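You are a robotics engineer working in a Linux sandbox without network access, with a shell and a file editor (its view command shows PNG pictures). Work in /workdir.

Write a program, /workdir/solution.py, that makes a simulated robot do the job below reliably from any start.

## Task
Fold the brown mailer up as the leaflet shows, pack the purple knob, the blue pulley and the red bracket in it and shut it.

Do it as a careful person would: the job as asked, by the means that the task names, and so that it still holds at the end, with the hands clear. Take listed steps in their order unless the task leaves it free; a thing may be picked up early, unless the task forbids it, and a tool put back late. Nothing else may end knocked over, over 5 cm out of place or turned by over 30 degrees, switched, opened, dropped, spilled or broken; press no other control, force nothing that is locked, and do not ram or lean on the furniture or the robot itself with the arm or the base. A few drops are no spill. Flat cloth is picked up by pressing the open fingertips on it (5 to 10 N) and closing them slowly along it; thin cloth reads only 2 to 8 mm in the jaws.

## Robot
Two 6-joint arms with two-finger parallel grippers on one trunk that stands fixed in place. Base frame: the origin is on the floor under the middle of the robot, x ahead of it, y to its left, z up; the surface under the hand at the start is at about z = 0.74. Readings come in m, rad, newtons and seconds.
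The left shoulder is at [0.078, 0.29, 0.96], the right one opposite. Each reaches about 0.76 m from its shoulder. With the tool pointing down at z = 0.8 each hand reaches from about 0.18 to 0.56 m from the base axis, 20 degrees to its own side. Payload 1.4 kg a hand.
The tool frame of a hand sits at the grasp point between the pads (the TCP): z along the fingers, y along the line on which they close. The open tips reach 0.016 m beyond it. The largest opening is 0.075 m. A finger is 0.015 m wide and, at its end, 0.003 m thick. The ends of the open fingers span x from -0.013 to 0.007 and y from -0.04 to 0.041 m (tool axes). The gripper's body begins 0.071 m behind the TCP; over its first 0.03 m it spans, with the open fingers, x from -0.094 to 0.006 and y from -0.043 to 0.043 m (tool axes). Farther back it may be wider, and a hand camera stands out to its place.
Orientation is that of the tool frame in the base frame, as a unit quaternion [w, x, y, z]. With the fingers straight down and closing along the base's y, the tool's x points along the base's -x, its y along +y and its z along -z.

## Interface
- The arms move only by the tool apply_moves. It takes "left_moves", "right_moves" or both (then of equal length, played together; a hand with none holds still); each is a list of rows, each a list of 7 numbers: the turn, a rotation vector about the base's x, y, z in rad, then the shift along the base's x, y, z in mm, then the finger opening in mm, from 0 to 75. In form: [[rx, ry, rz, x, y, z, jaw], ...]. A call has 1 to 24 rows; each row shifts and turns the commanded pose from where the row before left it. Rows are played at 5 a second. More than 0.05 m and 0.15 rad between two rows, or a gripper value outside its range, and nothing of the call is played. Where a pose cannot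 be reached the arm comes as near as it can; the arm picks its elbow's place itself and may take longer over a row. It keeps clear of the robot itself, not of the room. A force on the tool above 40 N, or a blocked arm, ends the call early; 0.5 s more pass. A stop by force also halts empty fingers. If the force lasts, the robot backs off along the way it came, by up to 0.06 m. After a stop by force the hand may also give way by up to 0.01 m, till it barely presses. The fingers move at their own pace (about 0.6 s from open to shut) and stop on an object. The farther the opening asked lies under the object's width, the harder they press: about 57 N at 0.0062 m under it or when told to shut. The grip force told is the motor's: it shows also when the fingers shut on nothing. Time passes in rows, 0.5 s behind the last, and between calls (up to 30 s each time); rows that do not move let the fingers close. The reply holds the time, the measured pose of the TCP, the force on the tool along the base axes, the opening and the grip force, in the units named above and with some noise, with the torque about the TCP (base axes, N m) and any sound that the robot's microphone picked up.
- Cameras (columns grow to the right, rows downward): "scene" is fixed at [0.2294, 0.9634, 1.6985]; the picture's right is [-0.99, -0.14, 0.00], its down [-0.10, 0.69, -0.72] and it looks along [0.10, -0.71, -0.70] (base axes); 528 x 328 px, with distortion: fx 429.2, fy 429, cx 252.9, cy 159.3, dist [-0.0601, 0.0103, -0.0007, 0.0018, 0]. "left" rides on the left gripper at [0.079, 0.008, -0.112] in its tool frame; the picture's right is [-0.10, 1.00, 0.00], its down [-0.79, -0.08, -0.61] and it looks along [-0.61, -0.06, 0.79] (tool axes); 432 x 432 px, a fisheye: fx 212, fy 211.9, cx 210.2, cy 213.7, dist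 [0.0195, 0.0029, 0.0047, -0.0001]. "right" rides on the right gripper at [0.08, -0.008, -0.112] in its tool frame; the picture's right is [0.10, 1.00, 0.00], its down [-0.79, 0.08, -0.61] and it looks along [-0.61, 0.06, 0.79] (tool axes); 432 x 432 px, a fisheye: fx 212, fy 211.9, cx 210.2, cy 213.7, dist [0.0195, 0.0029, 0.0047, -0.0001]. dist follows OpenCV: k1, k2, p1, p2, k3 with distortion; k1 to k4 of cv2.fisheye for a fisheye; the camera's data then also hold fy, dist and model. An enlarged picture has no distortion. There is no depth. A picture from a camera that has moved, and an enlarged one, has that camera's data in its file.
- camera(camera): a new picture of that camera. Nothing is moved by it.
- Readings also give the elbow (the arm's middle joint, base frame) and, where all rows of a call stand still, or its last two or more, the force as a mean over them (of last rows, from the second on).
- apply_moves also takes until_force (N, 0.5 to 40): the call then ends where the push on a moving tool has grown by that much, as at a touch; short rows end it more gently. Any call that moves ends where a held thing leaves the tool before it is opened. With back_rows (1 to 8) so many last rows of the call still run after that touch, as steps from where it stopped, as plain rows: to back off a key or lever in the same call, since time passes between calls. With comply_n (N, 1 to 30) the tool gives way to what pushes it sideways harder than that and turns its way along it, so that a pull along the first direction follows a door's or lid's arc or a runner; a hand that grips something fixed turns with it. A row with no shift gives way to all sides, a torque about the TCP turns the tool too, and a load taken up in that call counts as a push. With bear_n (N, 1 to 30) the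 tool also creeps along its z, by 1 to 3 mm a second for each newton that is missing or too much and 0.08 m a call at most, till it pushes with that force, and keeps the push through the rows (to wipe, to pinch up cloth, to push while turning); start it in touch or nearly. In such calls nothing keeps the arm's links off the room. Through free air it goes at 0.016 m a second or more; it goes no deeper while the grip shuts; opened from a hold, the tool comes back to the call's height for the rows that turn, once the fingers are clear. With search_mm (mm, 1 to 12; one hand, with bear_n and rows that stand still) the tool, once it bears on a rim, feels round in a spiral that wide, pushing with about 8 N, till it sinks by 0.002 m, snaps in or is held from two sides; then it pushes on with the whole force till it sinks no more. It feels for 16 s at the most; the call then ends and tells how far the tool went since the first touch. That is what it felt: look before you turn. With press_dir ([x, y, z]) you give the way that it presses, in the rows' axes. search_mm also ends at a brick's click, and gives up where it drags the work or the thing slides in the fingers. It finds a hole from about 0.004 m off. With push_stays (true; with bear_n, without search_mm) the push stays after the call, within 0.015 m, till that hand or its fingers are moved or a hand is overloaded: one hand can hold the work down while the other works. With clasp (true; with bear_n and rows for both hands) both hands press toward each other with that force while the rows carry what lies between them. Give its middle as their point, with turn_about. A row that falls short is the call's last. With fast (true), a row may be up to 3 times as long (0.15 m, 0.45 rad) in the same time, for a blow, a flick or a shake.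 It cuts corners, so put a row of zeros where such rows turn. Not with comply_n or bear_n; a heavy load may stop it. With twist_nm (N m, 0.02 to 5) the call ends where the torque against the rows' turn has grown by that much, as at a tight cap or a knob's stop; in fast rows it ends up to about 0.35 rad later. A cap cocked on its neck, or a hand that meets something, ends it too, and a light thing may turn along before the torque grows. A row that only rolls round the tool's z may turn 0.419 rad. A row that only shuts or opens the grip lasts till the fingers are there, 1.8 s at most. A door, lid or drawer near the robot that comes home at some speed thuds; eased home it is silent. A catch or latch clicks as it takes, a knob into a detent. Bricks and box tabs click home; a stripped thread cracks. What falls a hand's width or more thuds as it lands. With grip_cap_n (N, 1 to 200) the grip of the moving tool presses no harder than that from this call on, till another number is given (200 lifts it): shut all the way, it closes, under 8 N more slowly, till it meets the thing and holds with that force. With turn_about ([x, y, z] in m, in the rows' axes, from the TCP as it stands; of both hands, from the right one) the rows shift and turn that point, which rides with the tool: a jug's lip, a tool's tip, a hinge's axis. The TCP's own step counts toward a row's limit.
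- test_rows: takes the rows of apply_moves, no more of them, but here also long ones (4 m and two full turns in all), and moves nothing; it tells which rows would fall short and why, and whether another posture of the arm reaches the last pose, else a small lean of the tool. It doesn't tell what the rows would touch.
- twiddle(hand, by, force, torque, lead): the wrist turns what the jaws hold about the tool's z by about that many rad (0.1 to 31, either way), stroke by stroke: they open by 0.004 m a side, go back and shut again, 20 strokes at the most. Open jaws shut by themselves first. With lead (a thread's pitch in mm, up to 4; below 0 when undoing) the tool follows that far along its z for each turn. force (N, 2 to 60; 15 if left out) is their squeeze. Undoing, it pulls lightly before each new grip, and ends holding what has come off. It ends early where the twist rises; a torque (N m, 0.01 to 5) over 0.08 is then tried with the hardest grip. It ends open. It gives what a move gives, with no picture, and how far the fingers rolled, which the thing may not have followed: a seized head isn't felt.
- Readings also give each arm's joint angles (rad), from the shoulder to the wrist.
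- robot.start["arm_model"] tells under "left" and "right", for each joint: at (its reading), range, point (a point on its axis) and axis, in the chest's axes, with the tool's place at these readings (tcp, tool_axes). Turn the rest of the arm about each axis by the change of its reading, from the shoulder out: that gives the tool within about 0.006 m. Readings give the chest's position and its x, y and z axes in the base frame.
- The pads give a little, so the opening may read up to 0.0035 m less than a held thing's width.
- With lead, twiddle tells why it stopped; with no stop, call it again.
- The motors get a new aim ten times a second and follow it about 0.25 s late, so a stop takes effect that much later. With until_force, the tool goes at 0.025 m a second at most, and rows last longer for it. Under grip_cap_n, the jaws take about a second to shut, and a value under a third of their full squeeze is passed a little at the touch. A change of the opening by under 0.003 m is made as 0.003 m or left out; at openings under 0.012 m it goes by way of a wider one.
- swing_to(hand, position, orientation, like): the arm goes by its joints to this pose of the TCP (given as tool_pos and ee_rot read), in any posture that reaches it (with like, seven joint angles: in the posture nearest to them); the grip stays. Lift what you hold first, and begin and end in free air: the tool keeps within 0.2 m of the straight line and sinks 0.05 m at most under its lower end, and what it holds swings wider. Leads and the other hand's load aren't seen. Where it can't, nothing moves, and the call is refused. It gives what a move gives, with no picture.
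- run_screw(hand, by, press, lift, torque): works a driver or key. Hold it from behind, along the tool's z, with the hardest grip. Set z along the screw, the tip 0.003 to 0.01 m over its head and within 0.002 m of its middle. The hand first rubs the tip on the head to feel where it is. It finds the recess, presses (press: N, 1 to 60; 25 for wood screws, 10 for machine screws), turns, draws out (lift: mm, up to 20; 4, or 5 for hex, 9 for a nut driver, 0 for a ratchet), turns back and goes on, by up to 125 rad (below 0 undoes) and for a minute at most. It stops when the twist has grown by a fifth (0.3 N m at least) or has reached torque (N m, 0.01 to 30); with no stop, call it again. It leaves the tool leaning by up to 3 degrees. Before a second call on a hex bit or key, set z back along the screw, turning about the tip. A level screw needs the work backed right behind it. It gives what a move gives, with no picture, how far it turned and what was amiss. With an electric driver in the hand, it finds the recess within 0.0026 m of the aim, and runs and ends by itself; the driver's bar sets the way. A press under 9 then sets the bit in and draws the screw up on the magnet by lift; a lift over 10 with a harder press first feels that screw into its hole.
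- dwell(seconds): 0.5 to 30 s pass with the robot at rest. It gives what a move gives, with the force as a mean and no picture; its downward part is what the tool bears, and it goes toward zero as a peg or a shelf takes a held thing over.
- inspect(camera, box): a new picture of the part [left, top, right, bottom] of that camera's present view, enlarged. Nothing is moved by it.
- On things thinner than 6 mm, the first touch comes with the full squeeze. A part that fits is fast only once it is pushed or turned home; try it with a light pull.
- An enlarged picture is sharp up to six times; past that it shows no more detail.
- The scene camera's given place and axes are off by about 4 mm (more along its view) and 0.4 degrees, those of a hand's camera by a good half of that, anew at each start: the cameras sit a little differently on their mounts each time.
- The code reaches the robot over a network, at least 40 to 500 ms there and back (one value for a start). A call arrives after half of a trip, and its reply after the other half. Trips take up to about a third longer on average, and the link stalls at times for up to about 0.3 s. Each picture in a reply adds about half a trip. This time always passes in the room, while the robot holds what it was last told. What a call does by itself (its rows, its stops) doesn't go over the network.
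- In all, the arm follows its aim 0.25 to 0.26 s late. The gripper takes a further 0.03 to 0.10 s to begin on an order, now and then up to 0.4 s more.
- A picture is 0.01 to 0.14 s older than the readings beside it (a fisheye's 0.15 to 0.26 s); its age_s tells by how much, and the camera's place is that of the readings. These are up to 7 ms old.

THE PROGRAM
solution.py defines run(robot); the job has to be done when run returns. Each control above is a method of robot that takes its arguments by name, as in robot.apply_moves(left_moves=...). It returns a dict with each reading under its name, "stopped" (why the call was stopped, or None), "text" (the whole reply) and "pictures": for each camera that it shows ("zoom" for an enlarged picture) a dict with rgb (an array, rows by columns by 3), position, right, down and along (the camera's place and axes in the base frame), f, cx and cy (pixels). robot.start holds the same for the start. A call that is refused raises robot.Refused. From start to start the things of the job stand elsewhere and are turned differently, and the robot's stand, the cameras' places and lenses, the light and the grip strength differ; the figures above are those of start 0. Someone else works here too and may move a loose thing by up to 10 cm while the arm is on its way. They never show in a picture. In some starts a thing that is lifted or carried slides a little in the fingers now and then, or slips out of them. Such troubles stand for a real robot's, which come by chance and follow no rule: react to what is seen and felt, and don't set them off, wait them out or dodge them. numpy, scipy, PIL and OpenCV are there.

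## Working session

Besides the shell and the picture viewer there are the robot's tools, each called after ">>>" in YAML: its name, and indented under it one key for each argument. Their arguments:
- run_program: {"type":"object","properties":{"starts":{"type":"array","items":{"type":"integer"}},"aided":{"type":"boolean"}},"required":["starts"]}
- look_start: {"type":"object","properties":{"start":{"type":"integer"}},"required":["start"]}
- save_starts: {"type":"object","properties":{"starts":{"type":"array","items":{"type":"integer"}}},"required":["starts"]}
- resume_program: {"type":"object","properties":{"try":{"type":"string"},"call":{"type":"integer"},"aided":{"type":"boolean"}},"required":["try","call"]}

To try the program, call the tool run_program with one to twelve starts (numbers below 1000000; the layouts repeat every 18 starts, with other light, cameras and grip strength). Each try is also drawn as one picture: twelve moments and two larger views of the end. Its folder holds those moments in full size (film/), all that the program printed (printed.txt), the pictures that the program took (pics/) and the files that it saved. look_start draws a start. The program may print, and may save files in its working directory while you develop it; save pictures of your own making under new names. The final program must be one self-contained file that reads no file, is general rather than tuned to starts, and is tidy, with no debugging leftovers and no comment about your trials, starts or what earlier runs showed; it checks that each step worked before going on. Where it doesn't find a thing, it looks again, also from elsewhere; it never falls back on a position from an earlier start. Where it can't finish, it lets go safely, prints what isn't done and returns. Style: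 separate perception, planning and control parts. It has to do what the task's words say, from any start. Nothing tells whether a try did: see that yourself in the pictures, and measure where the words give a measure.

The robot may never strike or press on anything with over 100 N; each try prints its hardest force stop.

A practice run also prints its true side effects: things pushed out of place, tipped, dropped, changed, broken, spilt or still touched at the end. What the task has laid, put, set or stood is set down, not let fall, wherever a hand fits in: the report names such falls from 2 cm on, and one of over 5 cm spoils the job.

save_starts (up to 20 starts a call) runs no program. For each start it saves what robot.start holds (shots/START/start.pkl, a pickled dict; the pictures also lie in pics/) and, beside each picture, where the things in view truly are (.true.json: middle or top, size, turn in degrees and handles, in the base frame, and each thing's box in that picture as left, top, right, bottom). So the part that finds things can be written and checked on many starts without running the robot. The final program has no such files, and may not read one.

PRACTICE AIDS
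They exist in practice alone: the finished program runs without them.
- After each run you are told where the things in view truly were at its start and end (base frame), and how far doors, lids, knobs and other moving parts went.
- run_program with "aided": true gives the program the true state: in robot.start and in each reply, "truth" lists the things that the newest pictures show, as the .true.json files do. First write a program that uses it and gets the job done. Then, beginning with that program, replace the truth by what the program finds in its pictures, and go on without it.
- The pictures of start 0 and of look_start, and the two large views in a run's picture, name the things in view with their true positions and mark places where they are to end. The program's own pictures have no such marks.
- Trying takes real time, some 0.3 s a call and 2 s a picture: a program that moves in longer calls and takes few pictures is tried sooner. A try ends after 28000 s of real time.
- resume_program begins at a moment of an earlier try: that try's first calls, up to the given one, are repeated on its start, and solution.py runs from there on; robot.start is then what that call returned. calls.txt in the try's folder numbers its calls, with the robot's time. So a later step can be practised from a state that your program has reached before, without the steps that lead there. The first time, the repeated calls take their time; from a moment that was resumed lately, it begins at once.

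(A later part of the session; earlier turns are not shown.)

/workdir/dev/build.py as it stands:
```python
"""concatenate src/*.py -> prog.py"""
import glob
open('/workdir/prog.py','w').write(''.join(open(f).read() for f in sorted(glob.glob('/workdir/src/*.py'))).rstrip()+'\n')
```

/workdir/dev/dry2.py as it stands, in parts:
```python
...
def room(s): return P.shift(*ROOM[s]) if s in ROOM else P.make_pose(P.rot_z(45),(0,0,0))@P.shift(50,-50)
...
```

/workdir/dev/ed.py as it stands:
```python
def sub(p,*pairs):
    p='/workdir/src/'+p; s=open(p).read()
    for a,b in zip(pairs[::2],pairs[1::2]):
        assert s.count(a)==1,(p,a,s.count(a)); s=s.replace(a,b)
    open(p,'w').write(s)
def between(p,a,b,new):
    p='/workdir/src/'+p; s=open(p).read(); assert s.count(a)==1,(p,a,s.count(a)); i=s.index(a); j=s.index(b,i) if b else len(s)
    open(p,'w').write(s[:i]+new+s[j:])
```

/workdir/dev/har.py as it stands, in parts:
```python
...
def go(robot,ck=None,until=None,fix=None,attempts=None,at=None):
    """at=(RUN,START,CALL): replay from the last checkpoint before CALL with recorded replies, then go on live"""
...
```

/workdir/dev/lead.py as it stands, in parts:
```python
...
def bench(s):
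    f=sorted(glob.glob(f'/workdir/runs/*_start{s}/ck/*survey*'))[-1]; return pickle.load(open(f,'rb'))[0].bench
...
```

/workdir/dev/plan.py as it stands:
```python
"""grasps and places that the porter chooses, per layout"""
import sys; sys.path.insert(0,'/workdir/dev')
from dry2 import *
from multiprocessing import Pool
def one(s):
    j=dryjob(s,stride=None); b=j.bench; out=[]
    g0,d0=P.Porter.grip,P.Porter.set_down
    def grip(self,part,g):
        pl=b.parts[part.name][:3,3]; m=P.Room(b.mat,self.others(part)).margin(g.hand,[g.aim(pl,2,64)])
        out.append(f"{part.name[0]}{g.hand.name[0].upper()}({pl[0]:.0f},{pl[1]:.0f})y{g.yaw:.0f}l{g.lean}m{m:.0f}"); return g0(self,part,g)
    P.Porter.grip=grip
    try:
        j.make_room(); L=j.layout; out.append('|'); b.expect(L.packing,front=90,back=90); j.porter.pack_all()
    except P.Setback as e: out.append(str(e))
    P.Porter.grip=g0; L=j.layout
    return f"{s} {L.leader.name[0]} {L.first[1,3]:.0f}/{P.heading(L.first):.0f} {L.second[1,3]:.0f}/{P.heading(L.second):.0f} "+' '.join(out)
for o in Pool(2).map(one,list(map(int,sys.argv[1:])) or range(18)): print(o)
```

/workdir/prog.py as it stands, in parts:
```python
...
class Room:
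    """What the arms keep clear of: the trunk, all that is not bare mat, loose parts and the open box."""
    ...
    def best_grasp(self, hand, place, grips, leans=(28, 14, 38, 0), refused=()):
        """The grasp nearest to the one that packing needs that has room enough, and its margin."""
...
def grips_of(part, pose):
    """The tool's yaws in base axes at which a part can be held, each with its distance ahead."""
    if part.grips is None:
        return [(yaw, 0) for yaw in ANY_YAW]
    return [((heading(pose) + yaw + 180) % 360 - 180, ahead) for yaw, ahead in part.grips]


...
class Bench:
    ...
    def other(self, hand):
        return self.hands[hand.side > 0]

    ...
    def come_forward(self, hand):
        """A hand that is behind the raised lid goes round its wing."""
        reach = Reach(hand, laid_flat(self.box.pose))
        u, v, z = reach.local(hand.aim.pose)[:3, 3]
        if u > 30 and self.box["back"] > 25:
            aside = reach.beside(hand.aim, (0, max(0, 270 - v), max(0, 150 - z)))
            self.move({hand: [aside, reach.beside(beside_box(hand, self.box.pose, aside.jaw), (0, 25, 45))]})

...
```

```bash
cd /workdir && cat src/7_steps.py | sed -n 400,693p
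```

```text
    bench.move({hand: [astride.but(jaw=12), astride.but(jaw=0), astride.but(jaw=0), grip.aim(pose, front, down(10))]}, wait=2)
    bench.confirm_hold(hand, "front wall", ONE_CARD)


def take_side_wall(bench, hand):
    reach, turn = bench.reach(hand), attitude(0, -28)
    astride = reach.tip((-5, WALL_V, 24), turn, 40, step=14)
    bench.move({hand: [reach.tip((-40, 110, 130), turn, 40), reach.tip((-25, WALL_V, 85), turn, 40), astride,
                       astride.but(jaw=15), reach.tip((-5, WALL_V, 24), turn)]}, wait=3)
    bench.confirm_hold(hand, "side wall", DOUBLE_WALL)


def slide_by_wall(bench, hand, place):
    """Slides the box by its finished wall on this hand's side, and keeps it pressed down there."""
    helper = bench.other(hand)
    if not hand.hold:
        bench.look_out([hand])
        take_side_wall(bench, hand)
    if helper.hold:
        bench.release(helper, 36, 60)
    start, grip = bench.box.pose, inverse(bench.box.pose) @ hand.aim.pose
    lookout = Reach(helper, start).pose(LOOKOUT, helper.aim.jaw, step=40)
    bench.move({helper: [lookout]})
    way = [shift(z=3) @ start, shift(z=3) @ place, place]
    bench.move({hand: [Aim(pose @ grip, step=16) for pose in way] + [Aim(place @ grip, push=down(10))],
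                helper: [Reach(helper, place).pose(LOOKOUT, helper.aim.jaw, step=16)]}, pose=place)
    bench.look([helper])


class Porter:
    """Moves the parts: out of the way before the folding, and into the box after it."""

    GRIP_HEIGHT = 2

    def __init__(self, bench, layout):
        self.bench, self.layout = bench, layout
        self.packed, self.carried = [], None

    def others(self, part):
        return [pose for name, pose in self.bench.parts.items() if name != part.name]

    def sight(self, part, hand, within):
        """Looks for a part round the place where it should be."""
        pose, overlap = find_part([self.bench.driver.picture(hand)], part, self.bench.parts[part.name][:3, 3], within)
        return pose if overlap > 0.5 else None

    def find_dropped(self):
        if self.carried:
            self.bench.parts[self.carried.name] = Survey(self.bench).search_part(self.carried)
            self.carried = None

    def choose_grasp(self, part, box):
        """The best grasp to which the robot finds the way clear, and that way down to where the hand looks."""
        bench, pose, refused = self.bench, self.bench.parts[part.name], []
        hand, room, place = self.layout.hand_for(pose), Room(bench.mat, self.others(part), box), pose[:3, 3]
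        bench.come_forward(bench.other(hand))
        for _ in range(12):
            grasp = room.best_grasp(hand, place, grips_of(part, pose), (28, 14, 38, 0, -12), refused)[0]
            way = grasp.way_from(hand.aim, place, Room.HOVER, Room.OPENING, 40) + [grasp.aim(place, 70, Room.OPENING)]
            if bench.driver.is_clear(hand, way + [grasp.aim(place, 0, Room.OPENING, step=20)]):
                return grasp, way
            refused.append(grasp)
        raise Setback(f"no hand gets at the {part.name}")

    def pick(self, part, box=None):
        """Takes the part from the table and returns the grasp."""
        bench = self.bench
        for _ in range(6):
            believed = bench.parts[part.name]
            grasp, way = self.choose_grasp(part, box)
            bench.move({grasp.hand: way}, wait=2)
            seen = self.sight(part, grasp.hand, 160)
            if seen is not None:
                bench.parts[part.name] = seen
                yaw, ahead = min(grips_of(part, seen), key=lambda grip: abs(grip[0] - grasp.yaw))
                if np.linalg.norm((seen - believed)[:3, 3]) < 15 and abs(yaw - grasp.yaw) < 20:
                    grasp = replace(grasp, yaw=yaw, ahead=ahead)
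                    if self.grip(part, grasp):
                        return grasp
            bench.move({grasp.hand: [way[-2]]})
            if seen is None:
                bench.parts[part.name] = Survey(bench).search_part(part)
        raise Setback(f"the {part.name} cannot be taken")

    def grip(self, part, grasp):
        """Tells whether the jaws hold the part; they shut lightly first, so that a miss does not fling it."""
        bench, hand, place = self.bench, grasp.hand, self.bench.parts[part.name][:3, 3]
        astride = grasp.aim(place, self.GRIP_HEIGHT, Room.OPENING, step=8)
        bench.move({hand: [grasp.aim(place, 35, Room.OPENING), astride]}, wait=1)
        bench.move({hand: [astride.but(jaw=0)]}, wait=6, grip=10)
        if not A_PART[0] < hand.width < A_PART[1]:
            bench.move({hand: [astride, astride, grasp.aim(place, 35, Room.OPENING)]})
            return False
        bench.move({hand: [hand.aim]}, wait=2)
        self.carried = part
        bench.confirm_hold(hand, part.name, A_PART)
        return True

    def set_down(self, part, grasp, place, yaw, floor=0):
        """Lowers the held part until it stands, opens the jaws a little, leaves and looks where it is."""
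        bench, hand = self.bench, grasp.hand
        height = floor + self.GRIP_HEIGHT
        bench.move({hand: [grasp.aim(place, height + 22, step=14), grasp.aim(place, height, step=6),
                           grasp.aim(place, height, push=down(4))]}, wait=1)
        opened = grasp.aim(place, height, hand.width + 9)
        hand.hold = None
        bench.move({hand: [opened.but(jaw=0), opened, opened, grasp.aim(place, 40, opened.jaw, step=12),
                           grasp.aim(place, Room.HOVER, opened.jaw)]}, wait=2)
        bench.parts[part.name] = on_table(*place[:2], yaw)
        seen = self.sight(part, hand, 80)
        if seen is not None:
            bench.parts[part.name], self.carried = seen, None

    def clear_the_way(self):
        self.find_dropped()
        for part in PARTS * 2:
            if self.layout.in_the_way(part, self.bench.parts[part.name]):
                self.put_aside(part)
                self.find_dropped()

    def put_aside(self, part):
        bench = self.bench
        grasp = self.pick(part)
        origin = bench.parts[part.name]
        spot, setting = self.layout.waiting_place(grasp, origin[:3, 3], self.others(part))
        for height in (Room(bench.mat).carrying_height(origin[:3, 3], spot), Room.HOVER):
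            lifted = grasp.aim(origin[:3, 3], height, step=14)
            way = [lifted] + setting.way_from(lifted, spot, height, step=20)
            if bench.driver.is_clear(grasp.hand, way):
                break
        bench.move({grasp.hand: way})
        self.set_down(part, setting, spot, heading(origin) + setting.yaw - grasp.yaw)

    def is_inside(self, part):
        u, v, _ = transform(inverse(self.bench.box.pose), self.bench.parts[part.name][:3, 3])
        return abs(u) < BACK_U and abs(v) < WING_V

    def pack_all(self):
        self.find_dropped()
        for part in PARTS[len(self.packed):]:
            if not self.is_inside(part):
                self.put_in(part)
                self.find_dropped()
            if not self.is_inside(part):
                raise Setback(f"the {part.name} did not land in the box")
            self.packed.append(part)

    def put_in(self, part):
        bench = self.bench
        bench.move({hand: [beside_box(hand, bench.box.pose, Room.OPENING)] for hand in bench.hands})
        grasp = self.pick(part, bench.box.pose)
        hand, helper, origin = grasp.hand, bench.other(grasp.hand), bench.parts[part.name]
        bench.move({hand: [grasp.aim(origin[:3, 3], Room.HOVER, step=14), beside_box(hand, bench.box.pose)]})
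        bench.look_out([helper])
        placing, place = packing_grasp(grasp, bench.box.pose, part.slot)
        bench.move({helper: [beside_box(helper, bench.box.pose, Room.OPENING)]})
        bench.move({hand: [placing.aim(place - 6 * bench.box.pose[:3, 0], 80, step=20)]})
        self.set_down(part, placing, place, heading(origin) + placing.yaw - grasp.yaw, CARD)
        bench.move({hand: [beside_box(hand, bench.box.pose, hand.aim.jaw)]})


class Lid:
    """Bends the tuck flap and the wings in and shuts the lid with the tuck flap held back."""

    def __init__(self, bench, hand):
        self.bench, self.hand, self.helper = bench, hand, bench.other(hand)
        self.bent = set()

    def stance(self):
        return {crease: self.bench.box[crease] for crease in ("back", "lid")}

    def hold_lid(self):
        bench, hand, reach = self.bench, self.hand, self.bench.reach(self.hand)
        turn = square_attitude(86, 0, 48)
        tool = make_pose(turn, transform(panel_pose("lid", self.stance()), [LID_U + 85, 66, CARD / 2]) - turn @ PAD_MIDDLE)
        astride = reach.pose(tool, 50, step=20)
        off = astride.backed_off(75)
        bench.move({hand: [reach.beside(off, (-70, 40, 0)), reach.beside(off, (0, 25, 0)), astride]})
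        bench.move({hand: [astride.but(jaw=12), astride.but(jaw=0), astride.but(jaw=0), reach.pose(tool, push=down(7))]}, wait=2)
        bench.confirm_hold(hand, "lid", ONE_CARD)

    def bend(self, hand, aims, **options):
        """Moves one hand while the other, which holds the box, pushes against it."""
        holder = self.bench.other(hand)
        self.bench.move({hand: aims, holder: [holder.aim.but(push=holder.aim.push + 0.8 * (hand.aim.push - aim.push)) for aim in aims]},
                        **options)

    def bend_tuck(self, hand):
        bench, reach = self.bench, self.bench.reach(hand)

        def push(angle, force=0, jaw=50, gap=0):
            folds = {**self.stance(), "tuck": angle}
            turn = square_attitude(np.interp(angle, [0, 90], [80, 74]), np.interp(angle, [0, 20, 50], [10, 8, 0]),
                                   np.interp(angle, [0, 40, 90, 130], [40, 34, 20, 18]))
            tool = behind("tuck", folds, (TUCK_U + 44, 18), turn, jaw, 1, gap)
            return reach.pose(tool, jaw, force * panel_pose("tuck", folds)[:3, 2], 12)

        first, last = push(0, gap=14), push(70)
        bench.move({hand: [reach.beside(first, (-90, 110, 30)), reach.beside(first, (0, 110, 30)), first.but(step=25)]})
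        self.bend(hand, [push(0), push(8, 4.5), push(18, 6), push(30, 6), push(44, 6), push(58, 6), push(72, 6), push(86, 5.5),
                         push(100, 5), push(114, 4.5, 44), push(126, 4, 38)], wait=2, tuck=126)
        bench.driver.dwell(6)
        self.bend(hand, [push(110, 2, 44), push(90, 1), last, reach.beside(last, (0, 90, 20))], tuck=76)

    def bend_wing(self, hand):
        bench, reach = self.bench, self.bench.reach(hand)

        def push(angle, force=0, jaw=60, gap=0):
            folds = {**self.stance(), "wing": angle}
            turn = square_attitude(84, np.interp(angle, [90, 150], [-2, -9]), np.interp(angle, [90, 150], [54, 56]))
            lever = np.interp(angle, [0, 18, 44, 72, 120, 138], [38, 36, 32, 30, 30, 34])
            tool = behind("wing", folds, (LID_U + 56, WING_V + lever), turn, jaw, 1, gap)
            return reach.pose(tool, jaw, force * panel_pose("wing", folds)[:3, 2], 12)

        first, last = push(0, gap=14), push(90)
        bench.move({hand: [reach.beside(first, (-10, 50, 40)), reach.beside(first, (0, 40, 20)), first.but(step=25)]})
        self.bend(hand, [push(0), push(8, 2.8), push(18, 4), push(30, 4.2), push(44, 4.4), push(58, 4.4), push(72, 4.4), push(86, 4.2),
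                         push(103, 3.8), push(120, 3.4, 50), push(138, 2, 36), push(150, 1, 26), push(160, 0, 18)],
                  wait=2, **hand.own_folds(wing=160))
        bench.driver.dwell(6)
        self.bend(hand, [push(140, 1, 34), push(115, 1, 50), last, reach.beside(last, (0, 40, 15))], **hand.own_folds(wing=94))

    def bend_in(self, hand, flap, bend, view, enough):
        """Bends a flap until a look shows that it stays in."""
        bench = self.bench
        for _ in range(3):
            bend(hand)
            bench.look_out([hand])
            if view is not LOOKOUT:
                bench.expect(**{flap: bench.box[flap]})
                bench.look_out([hand], view)
                bench.move({hand: [bench.reach(hand).pose(LOOKOUT, hand.aim.jaw, step=40)]})
            if bench.box[flap] > enough:
                self.bent.add(flap)
                return
        raise Setback(f"a flap of the lid does not stay bent on the {hand.name} side")

    def bend_flaps(self):
        """The lid can be held only beside a wing that is still flat; after that the front wall is held."""
        bench, hand, helper = self.bench, self.hand, self.helper
        bench.look_out(bench.hands)
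        if "tuck" not in self.bent:
            self.hold_lid()
            bench.look([helper])
            self.bend_in(helper, "tuck", self.bend_tuck, LOOKOUT, 55)
        for bender in (helper, hand):
            holder = bench.other(bender)
            if bender.own("wing") not in self.bent:
                if not holder.hold:
                    take_front_wall(bench, holder, 30)
                self.bend_in(bender, bender.own("wing"), self.bend_wing, PAST_WING, 84)
                bench.release(holder, 50, 75 if holder.hold.thing == "lid" else 50)
                bench.look_out(bench.hands)

    def shut(self):
        bench, hand = self.bench, self.helper
        reach, back, lid, tuck = bench.reach(hand), bench.box["back"], bench.box["lid"], bench.box["tuck"]

        def cage(lid_angle, tuck_angle, lean, depth, force=0, jaw=None):
            tool, jaw = cage_pose(back, lid_angle, tuck_angle, lean, depth, jaw)
            return reach.pose(tool, jaw, down(force), 10)

        def on_lid(lid_angle, force=0, jaw=62, lean=0, gap=0):
            tool = behind("lid", {"back": back, "lid": lid_angle}, (LID_U + 84, -10), square_attitude(-90, lean, 26), jaw, 1, gap)
            return reach.pose(tool, jaw, down(force), 8)

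        def force(lid_angle):
            """A crease that has been bent before yields lightly as far as it was bent."""
            return np.interp(lid_angle, [14, 60], [7, 3]) * (1 if lid < 8 else ramp(lid_angle, lid, 2.2 * lid))

        first = cage(lid, tuck, 0, 24, jaw=32)
        bench.move({self.hand: [bench.reach(self.hand).pose(viewing((-110, 380, 220), (20, 0, 80)), step=40)],
                    hand: [reach.beside(first, (-110, 60, 20)), reach.beside(first, (-60, 10, 35)), reach.beside(first, (0, 0, 25))]})
        bench.move({hand: [first, cage(lid + 2, 105, 0, 25, force(lid + 2), 30), cage(lid + 5, 132, 0, 30, force(lid + 5))]}, tuck=140)
        closing = [cage(angle, 132, lean, 30, force(angle)) for angle, lean
                   in ((14, 0), (24, -2), (36, -8), (48, -16), (60, -24), (70, -30), (76, -33)) if angle > min(lid + 5, 70)]
        bench.move({hand: closing}, wait=2, lid=72)
        if hand.tip_error()[2] > 12:
            bench.move({hand: [aim.eased() for aim in closing[::-1]] + [first, reach.beside(first, (0, 0, 25))]}, lid=20, tuck=85)
            self.bent -= {"wing", "wing_r"}
            raise Setback("a wing has met the top of its wall")
        bench.move({hand: [on_lid(76, 3, 50, -18), on_lid(77, 4)]}, tuck=100)
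        bench.move({hand: [on_lid(83, 5), on_lid(90, 6), on_lid(91, 14)]}, lid=91, tuck=92)
        bench.driver.dwell(10)
        bench.move({hand: [on_lid(91), on_lid(91, gap=50)]})
        bench.look_out(bench.hands)
        if bench.box["lid"] < 82:
            raise Setback("the lid does not stay shut")

    def close(self):
        self.bend_flaps()
        self.shut()
```

```bash
cd /workdir && cat src/5_planning.py
```

```text
# ======================================================================================
# Planning
# ======================================================================================

PAD_MIDDLE = np.array([-1.5, 0, TIP])


def attitude(yaw, lean_u=0, lean_v=0):
    """The tool pointing down with the blade's back at this yaw, its body then leaned toward u and v."""
    return rotation(np.radians([-lean_v, lean_u, 0])) @ rot_z(yaw) @ TOOL_DOWN


def square_attitude(yaw, lean_u=0, lean_v=0):
    """Like attitude, but at a yaw of 90 the pads stay parallel to the creases that run along v."""
    return rot_y(lean_u) @ rot_x(-lean_v) @ rot_z(yaw) @ TOOL_DOWN


def tip_pose(point, turn, jaw=0, finger=0):
    """The tool with one fingertip (0: the middle of both) over a point, its lowest corner at the point's height."""
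    tip = PAD_MIDDLE + [0, finger * jaw / 2, 0]
    sides = (tip[1], tip[1] + 2.5 * finger) if finger else (-jaw / 2 - 2.5, jaw / 2 + 2.5)
    place = point - turn @ tip
    place[2] = point[2] - min((turn @ [x, y, TIP])[2] for x in (-7, 4) for y in sides)
    return make_pose(turn, place)


def behind(panel, folds, spot, turn, jaw=0, finger=0, gap=0):
    """The tool whose finger touches a panel's outer face, with the fingertip over a spot of the panel."""
    frame = panel_pose(panel, folds)
    tool = make_pose(turn, transform(frame, [*spot, 0]) - turn @ (PAD_MIDDLE + [0, finger * jaw / 2, 0]))
    points = transform(inverse(frame) @ tool, finger_points(jaw, finger))
    depth = points[in_polygon(points, PANELS[panel].outline), 2].max()
    return shift(*(-(depth + gap) * frame[:3, 2])) @ tool


def tilt(angle):
    """The box frame with its front raised about the back crease."""
    return turn_about((BACK_U, 0, CARD / 2), (0, 1, 0), angle)


def viewing(camera, target):
    """The tool whose camera stands at one point and sees another, clear of its own fingers."""
    line = np.subtract(target, camera)
    lean = np.degrees(np.arctan2(np.hypot(line[0], line[1]), -line[2])) - 8
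    turn = rot_z(np.degrees(np.arctan2(line[1], line[0]))) @ attitude(0, -lean)
    return make_pose(turn, camera - turn @ [79, 0, -112])


class Reach:
    """Makes aims for one hand from poses in a frame, as the left hand sees it."""

    def __init__(self, hand, frame):
        self.mirror = np.eye(4) if hand.side > 0 else MIRROR
        self.frame = frame @ self.mirror

    def vector(self, vector):
        return self.frame[:3, :3] @ np.asarray(vector, float)

    def local(self, pose):
        return inverse(self.frame) @ pose @ self.mirror

    def pose(self, tool, jaw=0, push=NO_PUSH, step=14):
        return Aim(self.frame @ tool @ self.mirror, jaw, self.vector(push), step)

    def tip(self, point, turn, jaw=0, finger=0, push=NO_PUSH, step=30):
        return self.pose(tip_pose(point, turn, jaw, finger), jaw, push, step)

    def beside(self, aim, offset, step=30):
        return Aim(shift(*self.vector(offset)) @ aim.pose, aim.jaw, step=step)


class WingGrip:
    """The poses of a hand that pinches the lid's wing and so steers the lid and the back wall.

    The pads turn on the card as the wall comes up: 'twist' is the tool's turn about them.
    """

    PAD = np.array([-3, 0, 5.0])

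    def __init__(self, hand):
        self.hand = hand
        self.along, self.aside = 182.0, 0.0

    def tool(self, back, wing, twist, lid=0):
        turn = rot_x(-90) @ rot_y(twist) @ TOOL_DOWN
        grip = make_pose(turn, [self.along, 120, CARD / 2] - turn @ self.PAD)
        return shift(y=self.aside) @ panel_pose("wing", {"back": back, "lid": lid, "wing": wing}) @ grip

    def aim(self, frame, back, wing, twist, lid=0, push=NO_PUSH, jaw=0, step=14):
        return Reach(self.hand, frame).pose(self.tool(back, wing, twist, lid), jaw, push, step)

    def pry(self, frame, v, z, push=NO_PUSH, step=30):
        """The outer finger's pad at the flat wing's edge."""
        return Reach(self.hand, frame).tip((197, v, z), attitude(0, -18, 8), 46, 1, push, step)

    def fork(self, frame, v, z, push=NO_PUSH, step=8):
        """The open jaws round the wing's raised edge; the place is that of the lower fingertip."""
        turn = self.tool(0, 35, self.first_twist(frame))[:3, :3]
        return Reach(self.hand, frame).pose(make_pose(turn, [185, v, z] - turn @ (PAD_MIDDLE + [0, 25, 0])), 50, push, step)

    def pinch(self, frame):
        return self.aim(frame, 0, 35, self.first_twist(frame))

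    def raising(self, room, frames, back, wing=None, lid=0):
        """The aims for this angle of the back wall in each frame, with one twist that the arm can keep in all."""
        wing = np.interp(back, [20, 45, 60, 75, 98], [35, 30, 25, 18, 10]) if wing is None else wing
        wanted = np.interp(back, [20, 45, 55, 75, 98], [-14, -5, 10, 18, 22])
        best, best_merit = None, -np.inf
        for twist in sorted(range(-35, 51, 5), key=lambda option: abs(option - wanted)):
            if 10 - 0.4 * abs(twist - wanted) > best_merit:
                aims = [self.aim(frame, back, wing, twist, lid) for frame in frames]
                merit = min(room.margin(self.hand, aims), 10) - 0.4 * abs(twist - wanted)
                if merit > best_merit:
                    best, best_merit = aims, merit
        return best

    def first_twist(self, frame):
        """The wrist cannot point the fingers back at the robot."""
        return -14 + np.clip(self.hand.side * heading(frame) + 5, -20, 0)

    def refit(self, frame, back, wing):
        """Takes over where the pads truly sit, given the folds that the hand was sent to make."""
        true = transform(Reach(self.hand, frame).local(self.hand.tool()), self.PAD)
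        planned = transform(self.tool(back, wing, 0), self.PAD)
        radii = [np.hypot(point[0] - BACK_U, point[2] - CARD / 2) for point in (true, planned)]
        self.along += np.clip(radii[0] - radii[1], -6, 6)
        self.aside += np.clip(true[1] - planned[1], -12, 12)


class FrontGrip:
    """The poses of a hand that pinches the front wall."""

    SPOT = 70

    def __init__(self, hand, v=SPOT):
        self.hand = hand
        turn = rot_y(-90) @ square_attitude(-90, 0, 22)
        self.grip = make_pose(turn, [-92, v, CARD / 2] - turn @ PAD_MIDDLE)

    def aim(self, frame, front, push=NO_PUSH, jaw=0, step=14):
        return Reach(self.hand, frame).pose(panel_pose("front", {"front": front}) @ self.grip, jaw, push, step)

    def refit(self, frame):
        """Takes over where the pads truly sit; returns the wall's angle, which is that of the pads."""
        tool = Reach(self.hand, frame).local(self.hand.tool())
        front = np.degrees(np.arctan2(tool[0, 1], tool[2, 1]))
        self.grip = inverse(panel_pose("front", {"front": front})) @ tool
        return front


def curl_pose(outer, top, inner, lean_v, jaw=0, gap=None):
    """The tool whose inner finger leads the inner wall round, and its opening.

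    With a gap, the jaws open until the other finger stands that far off the outer wall.
    """
    folds = {"outer": outer, "top": top, "inner": inner}
    turn = attitude(0, np.interp(outer + top, [60, 135], [-12, -24]), lean_v)
    for _ in range(1 if gap is None else 4):
        tool = behind("inner", folds, (-22, INNER_V + 42), turn, jaw, -1)
        if gap is not None:
            points = transform(tool, finger_points(jaw, 1))
            low = points[points[:, 2] < max(60, points[:, 2].min() + 1)]
            jaw = float(np.clip(jaw + (99.7 + gap - low[:, 1].min()) / cosd(lean_v), 0, 74))
    return tool, jaw


def cage_pose(back, lid, tuck, lean_u, depth, jaw=None):
    """The tool with one fingertip on the tuck flap, so far from its crease, and the other finger on the lid."""
    folds = {"back": back, "lid": lid, "tuck": tuck}
    turn = square_attitude(-90, lean_u, 26)
    across = turn[:, 1] * np.sign(turn[0, 1])
    fingertip = transform(panel_pose("tuck", folds), [TUCK_U + depth, -10, 0])
    if jaw is None:
        frame = panel_pose("lid", folds)
        to_corner = transform(frame, [240, -10, 0]) - fingertip
        jaw = float(np.clip(max(to_corner @ frame[:3, 2] / (across @ frame[:3, 2]), to_corner @ across), 8, 74))
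    return make_pose(turn, fingertip + across * jaw / 2 - turn @ PAD_MIDDLE), jaw


def pressing(hand, frame, u, v, turn, force):
    """The aims above a spot of the mailer, close over it, on it and pressing it; the attitude is in base axes."""
    reach = Reach(hand, shift(*transform(Reach(hand, frame).frame, (u, v, 0))))
    return [reach.tip((0, 0, 30), turn), reach.tip((0, 0, 9), turn, step=11), reach.tip((0, 0, CARD), turn, step=3.5),
            reach.tip((0, 0, CARD), turn, push=down(force))]


def pressing_lid(hand, frame):
    return pressing(hand, frame, 165, 24, attitude(0, -18, 22), 19)


def pressing_floor(hand, frame):
    """The way of holding the floor down that fits between the trunk and the rising lid."""
    return pressing(hand, frame, max(-30, 268 - frame[0, 3]), 0, attitude(-90, -12, 30), 13)


def highest_back(helper, frame):
    """How far the back wall can rise before the lid meets the motor that stands out of the helper's wrist."""
    _, points, axes = helper.kinematics.chain(helper.joints)
    u, _, z = transform(inverse(frame) @ helper.arm.base, points[4] + np.outer((46, -46), axes[4])).T
    to_motor = np.degrees(np.arctan2(z, u - BACK_U)).min()
    return 92 if to_motor > 95 else to_motor - 13


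@dataclass(frozen=True)
class Grasp:
    """How a hand stands on a part: its yaw in base axes, how far ahead of the part's middle, and its leans.

    'lean' is toward the hand's camera, 'cant' to its left.
    """
    hand: Hand
    yaw: float
    ahead: float
    lean: float
    cant: float = 0.0

    def overreach(self):
        """How far the fingertips lie ahead of the part's middle, when the leaning pads are on their spot."""
        return self.ahead + 7 * sind(self.lean)

    def aim(self, place, height, jaw=0, push=NO_PUSH, step=30):
        tip = np.r_[place[:2], TABLE + height] + self.overreach() * rot_z(self.yaw)[:, 0]
        return Aim(tip_pose(tip, rot_z(self.yaw) @ attitude(0, -self.lean, self.cant)), jaw, np.array(push), step)

    def way_from(self, start, place, height, jaw=0, step=30):
        """The aims that lead over a place, turning the way round that the wrist can go."""
        halfway = replace(self, yaw=(heading(start.pose) + self.yaw) / 2)
        return [halfway.aim((transform(start.pose, PAD_MIDDLE) + np.r_[place[:2], 0]) / 2, height, jaw, step=step),
                self.aim(place, height, jaw, step=step)]


class Room:
    """What the arms keep clear of: the trunk, all that is not bare mat, loose parts and the open box."""

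    TRUNK_FRONT, TRUNK_TOP = 160, 850
    BOX_BLOCKS = (((0, 0, 0), (66, 102, 62)), ((72, 0, 0), (24, 138, 235)))
    PACKING_LEAN, OPENING, HOVER = 28, 64, 105

    def __init__(self, mat, parts=(), box=None):
        self.mat, self.parts, self.box = mat, list(parts), box

    def clearance(self, points):
        height, on_mat = points[:, 2] - TABLE, self.mat.depth(points)
        gaps = [np.maximum(on_mat, height - np.clip(70 - 0.8 * on_mat, 70, 150)),
                np.linalg.norm(np.maximum(points[:, ::2] - [self.TRUNK_FRONT, self.TRUNK_TOP], 0), axis=1) - 30]
        gaps += [np.maximum(np.linalg.norm(points[:, :2] - part[:2, 3], axis=1) - PART_RADIUS, height - PART_HEIGHT)
                 for part in self.parts]
        if self.box is not None:
            local = transform(inverse(self.box), points)
            gaps += [(np.abs(local - middle) - half).max(1) for middle, half in self.BOX_BLOCKS]
        return np.min(gaps, 0)

    def margin(self, hand, aims):
        """The least room in mm that the arm has at these aims; a degree to a joint's limit counts as 3 mm."""
        joints, margins = np.radians([20, 20, 90, 40, 90, 0]), []
        low, high = hand.kinematics.limits.T
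        for aim in aims:
            joints, miss, lean = hand.arm.solve(aim.pose, joints)
            spare = np.degrees(np.minimum(joints - low, high - joints) - Arm.LIMIT_MARGIN).min()
            axes = hand.kinematics.chain(joints)[1]
            margins += [3 * (spare - lean) - 20 * miss, self.clearance(transform(aim.pose, hand_points(aim.jaw))).min(),
                        self.clearance(np.linspace(axes[2], axes[3], 6)).min() - 35]
        return min(margins)

    def best_grasp(self, hand, place, grips, leans=(28, 14, 38, 0), refused=()):
        """The grasp nearest to the one that packing needs that has room enough, and its margin."""
        def awkwardness(grasp):
            return 0.3 * abs(grasp.lean - self.PACKING_LEAN) + 0.04 * abs(grasp.yaw)

        best, best_margin, best_merit = None, 0, -np.inf
        for grasp in sorted((Grasp(hand, *grip, lean) for grip in grips for lean in leans), key=awkwardness):
            if 16 - awkwardness(grasp) <= best_merit:
                break
            if grasp in refused:
                continue
            aims = [grasp.aim(place, height, self.OPENING) for height in (2, self.HOVER)]
            if self.box is not None:
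                aims += [aims[1].towards(beside_box(hand, self.box), share) for share in (0.3, 0.6)]
            margin = self.margin(hand, aims)
            if min(margin, 16) - awkwardness(grasp) > best_merit:
                best, best_margin, best_merit = grasp, margin, min(margin, 16) - awkwardness(grasp)
        return best, best_margin

    def carrying_height(self, start, end):
        way = np.c_[np.linspace(start[:2], end[:2], 12), np.full(12, TABLE + 40)]
        return 40 if self.mat.depth(way).min() > 35 else 100


def within_reach(frame):
    """The frame from which the hands wait and look: the mailer's, but clear of the trunk."""
    return on_table(max(frame[0, 3], 370), frame[1, 3], np.clip(heading(frame), -5, 5))


def beside_box(hand, frame, jaw=0):
    return Reach(hand, within_reach(frame)).tip((-25, 245, Room.HOVER), attitude(0, -Room.PACKING_LEAN), jaw)


def packing_grasp(grasp, frame, slot):
    """The grasp that fits between the walls and the lid over a slot, and the place that the part gets by it."""
    placing = replace(grasp, yaw=heading(frame), lean=Room.PACKING_LEAN, cant=-0.12 * slot[1])
    tip_u = np.clip(slot[0] + placing.overreach(), -16, 7)
    return placing, transform(frame, (tip_u - placing.overreach(), slot[1], 0))


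ANY_YAW = range(-100, 101, 20)


def grips_of(part, pose):
    """The tool's yaws in base axes at which a part can be held, each with its distance ahead."""
    if part.grips is None:
        return [(yaw, 0) for yaw in ANY_YAW]
    return [((heading(pose) + yaw + 180) % 360 - 180, ahead) for yaw, ahead in part.grips]


class Layout:
    """Which hand leads, where the mailer lies for each side and for packing, and where the parts can wait."""

    FOLDING_X, PACKING_X = 395, 372
    FLAPS = prism([(u, side * v) for u, v in ((-120, 152), (-58, 222), (58, 222), (120, 152)) for side in (1, -1)], 0, 0)
    HAND_ROOM = prism(itertools.product((-130, 120), (0, 275)), 0, 0)

    def __init__(self, hands, mat, start):
        self.hands, self.mat, self.start, self.blank = hands, mat, start, TableMap()
        for polygon in OUTLINE.polygons(Box(start)):
            self.blank.mark_hull(polygon)
        self.leader, self.follower = max(itertools.permutations(hands), key=lambda pair: self.lead_margin(*pair, start))
        self.first, self.second = (self.folding_place(hand) for hand in (self.leader, self.follower))
        self.packing = on_table(self.PACKING_X, np.clip((self.first + self.second)[1, 3] / 2, -50, 50))
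        self.busy = TableMap()
        for before, after in ((start, self.first), (self.first, self.second), (self.second, self.packing)):
            for share in np.linspace(0.1, 1, 10):
                self.busy.mark_hull(transform(blend(before, after, share), self.FLAPS))
        for hand, place in ((self.leader, self.first), (self.follower, self.second)):
            self.busy.mark_hull(transform(Reach(hand, place).frame, self.HAND_ROOM))
        points = np.vstack([transform(aim.pose, hand_points(aim.jaw)) for aim in self.wing_aims(self.leader, start)])
        self.busy.mark_hull(points[points[:, 2] < TABLE + PART_HEIGHT + 10])

    @staticmethod
    def wing_aims(hand, start):
        grip = WingGrip(hand)
        return [grip.pry(start, 146, 0), grip.fork(start, 150, 30), grip.fork(start, 143, 2), grip.pinch(start),
                grip.aim(start, 75, 18, 20)]

    def lead_margin(self, hand, helper, start):
        room = Room(self.mat)
        return min(room.margin(hand, self.wing_aims(hand, start)),
                   room.margin(helper, pressing_lid(helper, start)[:1] + pressing_floor(helper, start)[:2]) + 10)

    def folding_place(self, hand):
        """Near the robot's middle, with bare mat under both flaps and under the hand that folds a flap and its ears."""
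        needed = np.array([(u, hand.side * v, 0) for u in range(-90, 121, 15) for v in range(-240, 351, 10)
                           if u <= 90 or 60 <= v <= 220])

        def cost(place):
            return np.mean(self.mat.depth(transform(place, needed)) < 5) + (place[1, 3] / 1500) ** 2 + (heading(place) / 150) ** 2

        return min((on_table(self.FOLDING_X, y, hand.side * yaw) for y in range(-180, 181, 5) for yaw in (0, 6, 12)), key=cost)

    def hand_for(self, pose):
        return self.hands[int(pose[1, 3] < self.packing[1, 3])]

    def in_the_way(self, part, pose):
        later = Room(self.mat, box=self.packing)
        return (self.busy.depth(pose[:3, 3]) > -PART_RADIUS
                or later.best_grasp(self.hand_for(pose), pose[:3, 3], grips_of(part, pose))[1] < 0)

    def waiting_place(self, grasp, origin, others):
        """A free place near by, out of the way, where the part can be taken again; and how to set it down there."""
        hand, spots = grasp.hand, TableMap.CELLS[::2, ::2].reshape(-1, 2)
        reach = np.linalg.norm(spots - hand.kinematics.points[0, :2], axis=1)
        spots = spots[(reach < 590) & (spots[:, 0] > 210) & (hand.side * (spots[:, 1] - self.packing[1, 3]) > 170)]
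        free = np.min([self.mat.depth(spots), -self.busy.depth(spots), -self.blank.depth(spots)]
                      + [np.linalg.norm(spots - other[:2, 3], axis=1) - 45 for other in others], 0) - PART_RADIUS
        merits = np.minimum(free, 15) - np.linalg.norm(spots - origin[:2], axis=1) / 40
        later, options = Room(self.mat, others, self.packing), []
        for index in np.argsort(-merits)[:40]:
            setting, margin = later.best_grasp(hand, spots[index], [(yaw, grasp.ahead) for yaw in ANY_YAW], (grasp.lean,))
            options.append((min(margin, free[index]), spots[index], setting))
            if options[-1][0] > 10:
                break
        return max(options, key=lambda option: option[0])[1:]
```

```bash
cd /workdir && python3 - <<'E'
import sys; sys.path.insert(0,'dev')
from ed import *
sub('src/7_steps.py','''        bench.come_forward(bench.other(hand))
        for _ in range(12):
            grasp = room.best_grasp(hand, place, grips_of(part, pose), (28, 14, 38, 0, -12), refused)[0]
''','''        leans = Room.LEANS + ((-12,) if box is None else ())
        bench.come_forward(bench.other(hand))
        for _ in range(12):
            grasp = room.best_grasp(hand, place, grips_of(part, pose), leans, refused)[0]
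''')
sub('src/5_planning.py','''    PACKING_LEAN, OPENING, HOVER = 28, 64, 105
''','''    PACKING_LEAN, OPENING, HOVER = 28, 64, 105
    LEANS = (28, 14, 38, 0)
''','leans=(28, 14, 38, 0), refused=()','leans=LEANS, refused=()')
E
python3 dev/build.py && grep -n "LEANS" prog.py && timeout 500 python3 dev/plan.py 4 13 15 16 17 2>&1 | tail -30
```

```text
Traceback (most recent call last):
  File "<stdin>", line 3, in <module>
  File "/workdir/dev/ed.py", line 2, in sub
    p='/workdir/src/'+p; s=open(p).read()
                           ~~~~^^^
FileNotFoundError: [Errno 2] No such file or directory: '/workdir/src/src/7_steps.py'
```

```bash
cd /workdir && cat dev/ed.py && python3 - <<'E'
import sys; sys.path.insert(0,'dev')
from ed import *
sub('7_steps.py','''        bench.come_forward(bench.other(hand))
        for _ in range(12):
            grasp = room.best_grasp(hand, place, grips_of(part, pose), (28, 14, 38, 0, -12), refused)[0]
''','''        leans = Room.LEANS + ((-12,) if box is None else ())
        bench.come_forward(bench.other(hand))
        for _ in range(12):
            grasp = room.best_grasp(hand, place, grips_of(part, pose), leans, refused)[0]
''')
sub('5_planning.py','''    PACKING_LEAN, OPENING, HOVER = 28, 64, 105
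''','''    PACKING_LEAN, OPENING, HOVER = 28, 64, 105
    LEANS = (28, 14, 38, 0)
''','leans=(28, 14, 38, 0), refused=()','leans=LEANS, refused=()')
E
python3 dev/build.py; grep -n "LEANS" prog.py; timeout 500 python3 dev/plan.py 4 13 15 16 17 2>&1 | tail -30
```

```text
def sub(p,*pairs):
    p='/workdir/src/'+p; s=open(p).read()
    for a,b in zip(pairs[::2],pairs[1::2]):
        assert s.count(a)==1,(p,a,s.count(a)); s=s.replace(a,b)
    open(p,'w').write(s)
def between(p,a,b,new):
    p='/workdir/src/'+p; s=open(p).read(); assert s.count(a)==1,(p,a,s.count(a)); i=s.index(a); j=s.index(b,i) if b else len(s)
    open(p,'w').write(s[:i]+new+s[j:])
1219:    LEANS = (28, 14, 38, 0)
1247:    def best_grasp(self, hand, place, grips, leans=LEANS, refused=()):
2016:        leans = Room.LEANS + ((-12,) if box is None else ())
4 r 20/-0 -45/-0 pL(521,238)y80l28m25 bR(534,-234)y0l28m47 | pL(580,220)y20l28m25 bR(580,-240)y0l28m31 rR(287,-295)y56l0m9
13 r -5/-6 -105/-0 bR(572,-274)y-20l28m14 rR(464,-272)y70l0m15 | pL(638,151)y0l38m54 bR(640,-320)y-20l28m17 rR(540,-300)y60l0m10
15 r 180/-6 95/-0 pL(203,532)y-20l0m-22 bL(420,90)y0l28m27 rR(350,-79)y15l-12m9 | pL(580,340)y60l38m21 bL(600,240)y-20l28m59 rR(560,-280)y100l0m2
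16 l 0/-0 80/-0 pL(506,277)y0l28m25 bR(436,-224)y-80l28m15 rR(216,-187)y-22l-12m-11 | pL(580,300)y20l28m14 bR(520,-260)y-20l28m15 rR(280,-260)y80l14m6
17 l -105/-0 0/-0 bR(263,-311)y-60l-12m15 rR(521,-280)y19l28m31 | pL(559,200)y20l38m5 bR(260,-340)y-100l38m1 rR(560,-320)y0l28m29
```

```bash
cd /workdir && cat > solution.py <<'E'
import sys
sys.path.insert(0,'/workdir/dev')
import har
def run(robot): har.go(robot)
E
```

```text
(no output)
```

>>> run_program:
  starts: [40,41,36,47,48,42,51,52,53,43,38,49]
  aided: true

```text
start 40: the program ran to its end; ended at 803 s after 466 calls; force stops 0; side effects: none; picture: runs/068_start40/film.png
truly, at the start (base frame, m): brown mailer middle [0.32, -0.01, 0.741], turned -71.0 degrees; purple knob middle [0.521, 0.238, 0.75], turned -118.0 degrees; brown mailer inside top [0.324, -0.009, 0.743], turned -71.0 degrees; blue pulley middle [0.534, -0.234, 0.75], turned 15.0 degrees; red bracket middle [0.287, -0.295, 0.75], turned 56.0 degrees; brown mailer left outer wall middle [0.278, 0.11, 0.741], turned to 0.0 degrees (shut 90.0, open 0.0); brown mailer left wall top middle [0.267, 0.141, 0.741], turned to 0.0 degrees (shut 90.0, open 0.0); brown mailer left front ear middle [0.195, 0.076, 0.741], turned to -0.0 degrees (shut 90.0, open 0.0); brown mailer right front ear middle [0.276, -0.155, 0.741], turned to -0.0 degrees (shut 90.0, open 0.0); brown mailer left inner wall middle [0.257, 0.171, 0.741], turned to 0.0 degrees (shut 90.0, open 0.0); brown mailer front wall middle [0.235, -0.04, 0.741], turned to 0.0 degrees (shut 90.0, open 0.0); brown mailer left back ear middle [0.364, 0.135, 0.741], turned to 0.0 degrees (shut 90.0, open 0.0); brown mailer right wall top middle [0.373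, -0.161, 0.741], turned to 0.0 degrees (shut 90.0, open 0.0); brown mailer right outer wall middle [0.362, -0.13, 0.741], turned to 0.0 degrees (shut 90.0, open 0.0); brown mailer right inner wall middle [0.383, -0.191, 0.741], turned to 0.0 degrees (shut 90.0, open 0.0); brown mailer back wall middle [0.406, 0.02, 0.741], turned to -0.0 degrees (shut 90.0, open 0.0)
truly, at the end (base frame, m): brown mailer left wall top middle [0.36, 0.074, 0.8], turned to 80.4 degrees (shut 90.0, open 0.0); brown mailer right wall top middle [0.375, -0.115, 0.8], turned to 81.6 degrees (shut 90.0, open 0.0); brown mailer left lid wing middle [0.361, 0.065, 0.776], turned to 92.3 degrees (shut 90.0, open 0.0); brown mailer right lid wing middle [0.374, -0.105, 0.776], turned to 94.9 degrees (shut 90.0, open 0.0); brown mailer left inner wall middle [0.361, 0.071, 0.772], turned to 98.8 degrees (shut 90.0, open 0.0); brown mailer left outer wall middle [0.36, 0.078, 0.771], turned to 89.6 degrees (shut 90.0, open 0.0); brown mailer right outer wall middle [0.375, -0.119, 0.771], turned to 89.6 degrees (shut 90.0, open 0.0); brown mailer right inner wall middle [0.374, -0.112, 0.772], turned to 97.6 degrees (shut 90.0, open 0.0); brown mailer lid middle [0.368, -0.021, 0.797], turned to 90.9 degrees (shut 90.0, open 0.0); brown mailer front wall middle [0.306, -0.025, 0.77], turned to 89.1 degrees (shut 90.0, open 0.0); brown mailer tuck flap middle [0.309, -0.025, 0.769], turned to 88.7 degrees (shut 90.0, open 0.0); brown mailer back wall middle [0.428, -0.016, 0.771], turned to 91.3 degrees (shut 90.0, open 0.0); crank middle [0.356, -0.36, 0.766], turned 90.0 degrees; spool pinion middle [0.426, -0.346, 0.774], turned -90.0 degrees; crank gear middle [0.426, -0.416, 0.783], turned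 -90.0 degrees; red hex driver middle [0.485, 0.384, 0.818], turned -90.0 degrees
truly, parts that move: brown mailer left outer wall turns from 90 (shut) to 0 (open) degrees: 0 at the start, 0 to 90.5 on the way, 89.6 at the end; brown mailer left wall top turns from 90 (shut) to 0 (open) degrees: 0 at the start, 0 to 99.1 on the way, 80.4 at the end; brown mailer left front ear turns from 90 (shut) to 0 (open) degrees: -0 at the start, -0.1 to 164 on the way, 89.5 at the end; brown mailer right front ear turns from 90 (shut) to 0 (open) degrees: -0 at the start, -0 to 166.6 on the way, 89.5 at the end; brown mailer left inner wall turns from 90 (shut) to 0 (open) degrees: 0 at the start, 0 to 111.6 on the way, 98.8 at the end; brown mailer front wall turns from 90 (shut) to 0 (open) degrees: 0 at the start, 0 to 89.6 on the way, 89.1 at the end; brown mailer left back ear turns from 90 (shut) to 0 (open) degrees: 0 at the start, -25.8 to 163.1 on the way, 89.6 at the end; brown mailer right wall top turns from 90 (shut) to 0 (open) degrees: 0 at the start, 0 to 98.1 on the way, 81.6 at the end
t 801.7 calls 466 cpu 24

start 41: the program ran to its end; ended at 620 s after 403 calls; force stops 1, the hardest at 44 N; side effects: none; picture: runs/068_start41/film.png
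truly, at the start (base frame, m): brown mailer middle [0.279, -0.103, 0.741], turned -83.0 degrees; purple knob middle [0.529, 0.101, 0.75], turned -85.0 degrees; brown mailer inside top [0.283, -0.102, 0.743], turned -83.0 degrees; blue pulley middle [0.413, -0.35, 0.75], turned 91.0 degrees; red bracket middle [0.512, -0.269, 0.75], turned 156.0 degrees; brown mailer left outer wall middle [0.264, 0.024, 0.741], turned to 0.0 degrees (shut 90.0, open 0.0); brown mailer left wall top middle [0.26, 0.056, 0.741], turned to 0.0 degrees (shut 90.0, open 0.0); brown mailer left inner wall middle [0.256, 0.088, 0.741], turned to 0.0 degrees (shut 90.0, open 0.0); brown mailer left back ear middle [0.353, 0.029, 0.741], turned to 0.0 degrees (shut 90.0, open 0.0); brown mailer left front ear middle [0.176, 0.008, 0.741], turned to -0.0 degrees (shut 90.0, open 0.0); brown mailer right wall top middle [0.297, -0.261, 0.741], turned to 0.0 degrees (shut 90.0, open 0.0); brown mailer right inner wall middle [0.301, -0.293, 0.741], turned to 0.0 degrees (shut 90.0, open 0.0); brown mailer right outer wall middle [0.294, -0.229, 0.741], turned to 0.0 degrees (shut 90.0, open 0.0); brown mailer right front ear middle [0.204, -0.234, 0.741], turned to -0.0 degrees (shut 90.0, open 0.0); brown mailer right back ear middle [0.382, -0.214, 0.741], turned to 0.0 degrees (shut 90.0, open 0.0); brown mailer back wall middle [0.369, -0.092, 0.741], turned to -0.0 degrees (shut 90.0, open 0.0)
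truly, at the end (base frame, m): brown mailer middle [0.475, 0.007, 0.741], turned -87.0 degrees; purple knob middle [0.582, 0.129, 0.75], turned -85.0 degrees; brown mailer inside top [0.479, 0.007, 0.743], turned -87.0 degrees; blue pulley middle [0.499, -0.383, 0.75], turned 11.0 degrees; red bracket middle [0.604, -0.27, 0.75], turned -179.0 degrees; brown mailer left lid wing middle [0.548, 0.12, 0.859], turned to 0.0 degrees (shut 90.0, open 0.0); brown mailer right lid wing middle [0.56, -0.096, 0.86], turned to 2.3 degrees (shut 90.0, open 0.0); brown mailer right inner wall middle [0.483, -0.133, 0.791], turned to 7.0 degrees (shut 90.0, open 0.0); brown mailer tuck flap middle [0.568, 0.012, 0.942], turned to 0.0 degrees (shut 90.0, open 0.0); brown mailer right front ear middle [0.423, -0.097, 0.78], turned to 77.9 degrees (shut 90.0, open 0.0); brown mailer left front ear middle [0.389, 0.125, 0.764], turned to 0.8 degrees (shut 90.0, open 0.0); brown mailer lid middle [0.555, 0.012, 0.858], turned to 0.1 degrees (shut 90.0, open 0.0); brown mailer right wall top middle [0.484, -0.145, 0.762], turned to 89.7 degrees (shut 90.0, open 0.0); red hex driver middle [0.535, 0.284, 0.818], turned -90.0 degrees; brown mailer right back ear middle [0.525, -0.101, 0.772], turned to 55.2 degrees (shut 90.0, open 0.0); brown mailer right outer wall middle [0.482, -0.119, 0.75], turned to 17.0 degrees (shut 90.0, open 0.0)
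truly, parts that move: brown mailer left outer wall turns from 90 (shut) to 0 (open) degrees: 0 at the start, 0 to 1 on the way, 0.5 at the end; brown mailer left wall top turns from 90 (shut) to 0 (open) degrees: 0 at the start, 0 to 0.1 on the way, 0.1 at the end; brown mailer left inner wall turns from 90 (shut) to 0 (open) degrees: 0 at the start, 0 to 0 on the way, 0 at the end; brown mailer left back ear turns from 90 (shut) to 0 (open) degrees: 0 at the start, -27.8 to 0 on the way, -9.6 at the end; brown mailer left front ear turns from 90 (shut) to 0 (open) degrees: -0 at the start, -0 to 0.9 on the way, 0.8 at the end; brown mailer right wall top turns from 90 (shut) to 0 (open) degrees: 0 at the start, -0.3 to 163.3 on the way, 89.7 at the end; brown mailer right inner wall turns from 90 (shut) to 0 (open) degrees: 0 at the start, -38.5 to 123.9 on the way, 7 at the end; brown mailer right outer wall turns from 90 (shut) to 0 (open) degrees: 0 at the start, -0.2 to 92 on the way, 17 at the end
While folding the first side: stopped in row 6 (right hand): the force on the tool passed its limit at 44 N (the readings are from after the stop); the commanded pose is now the measured one
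While folding the first side: the right inner wall did not go down: the jaws closed to 2.1 mm
While folding the first side: the right inner wall did not go down: the jaws closed to 32.5 mm
While folding the first side: the right inner wall did not go down: the jaws closed to 27.0 mm
Not done: folding the first side; folding the second side; packing the parts; shutting the lid
t 618.9 calls 403 cpu 49

start 36: the program ran to its end; ended at 714 s after 484 calls; force stops 0; side effects: none; picture: runs/068_start36/film.png
truly, at the start (base frame, m): brown mailer middle [0.273, 0.05, 0.741], turned -111.0 degrees; purple knob middle [0.479, 0.291, 0.75], turned 9.0 degrees; brown mailer inside top [0.277, 0.049, 0.743], turned -111.0 degrees; blue pulley middle [0.318, -0.201, 0.75], turned -165.0 degrees; red bracket middle [0.453, -0.226, 0.75], turned -50.0 degrees; brown mailer left wall top middle [0.332, 0.199, 0.741], turned to 0.0 degrees (shut 90.0, open 0.0); brown mailer left back ear middle [0.401, 0.132, 0.741], turned to 0.0 degrees (shut 90.0, open 0.0); brown mailer left inner wall middle [0.343, 0.229, 0.741], turned to 0.0 degrees (shut 90.0, open 0.0); brown mailer left outer wall middle [0.32, 0.169, 0.741], turned to 0.0 degrees (shut 90.0, open 0.0); brown mailer left lid wing middle [0.481, 0.085, 0.741], turned to 0.0 degrees (shut 90.0, open 0.0); brown mailer left front ear middle [0.235, 0.197, 0.741], turned to -0.0 degrees (shut 90.0, open 0.0); brown mailer right back ear middle [0.312, -0.096, 0.741], turned to 0.0 degrees (shut 90.0, open 0.0); brown mailer back wall middle [0.358, 0.017, 0.741], turned to -0.0 degrees (shut 90.0, open 0.0); brown mailer right wall top middle [0.215, -0.098, 0.741], turned to 0.0 degrees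 (shut 90.0, open 0.0); brown mailer right inner wall middle [0.203, -0.128, 0.741], turned to 0.0 degrees (shut 90.0, open 0.0); brown mailer right lid wing middle [0.402, -0.117, 0.741], turned to 0.0 degrees (shut 90.0, open 0.0)
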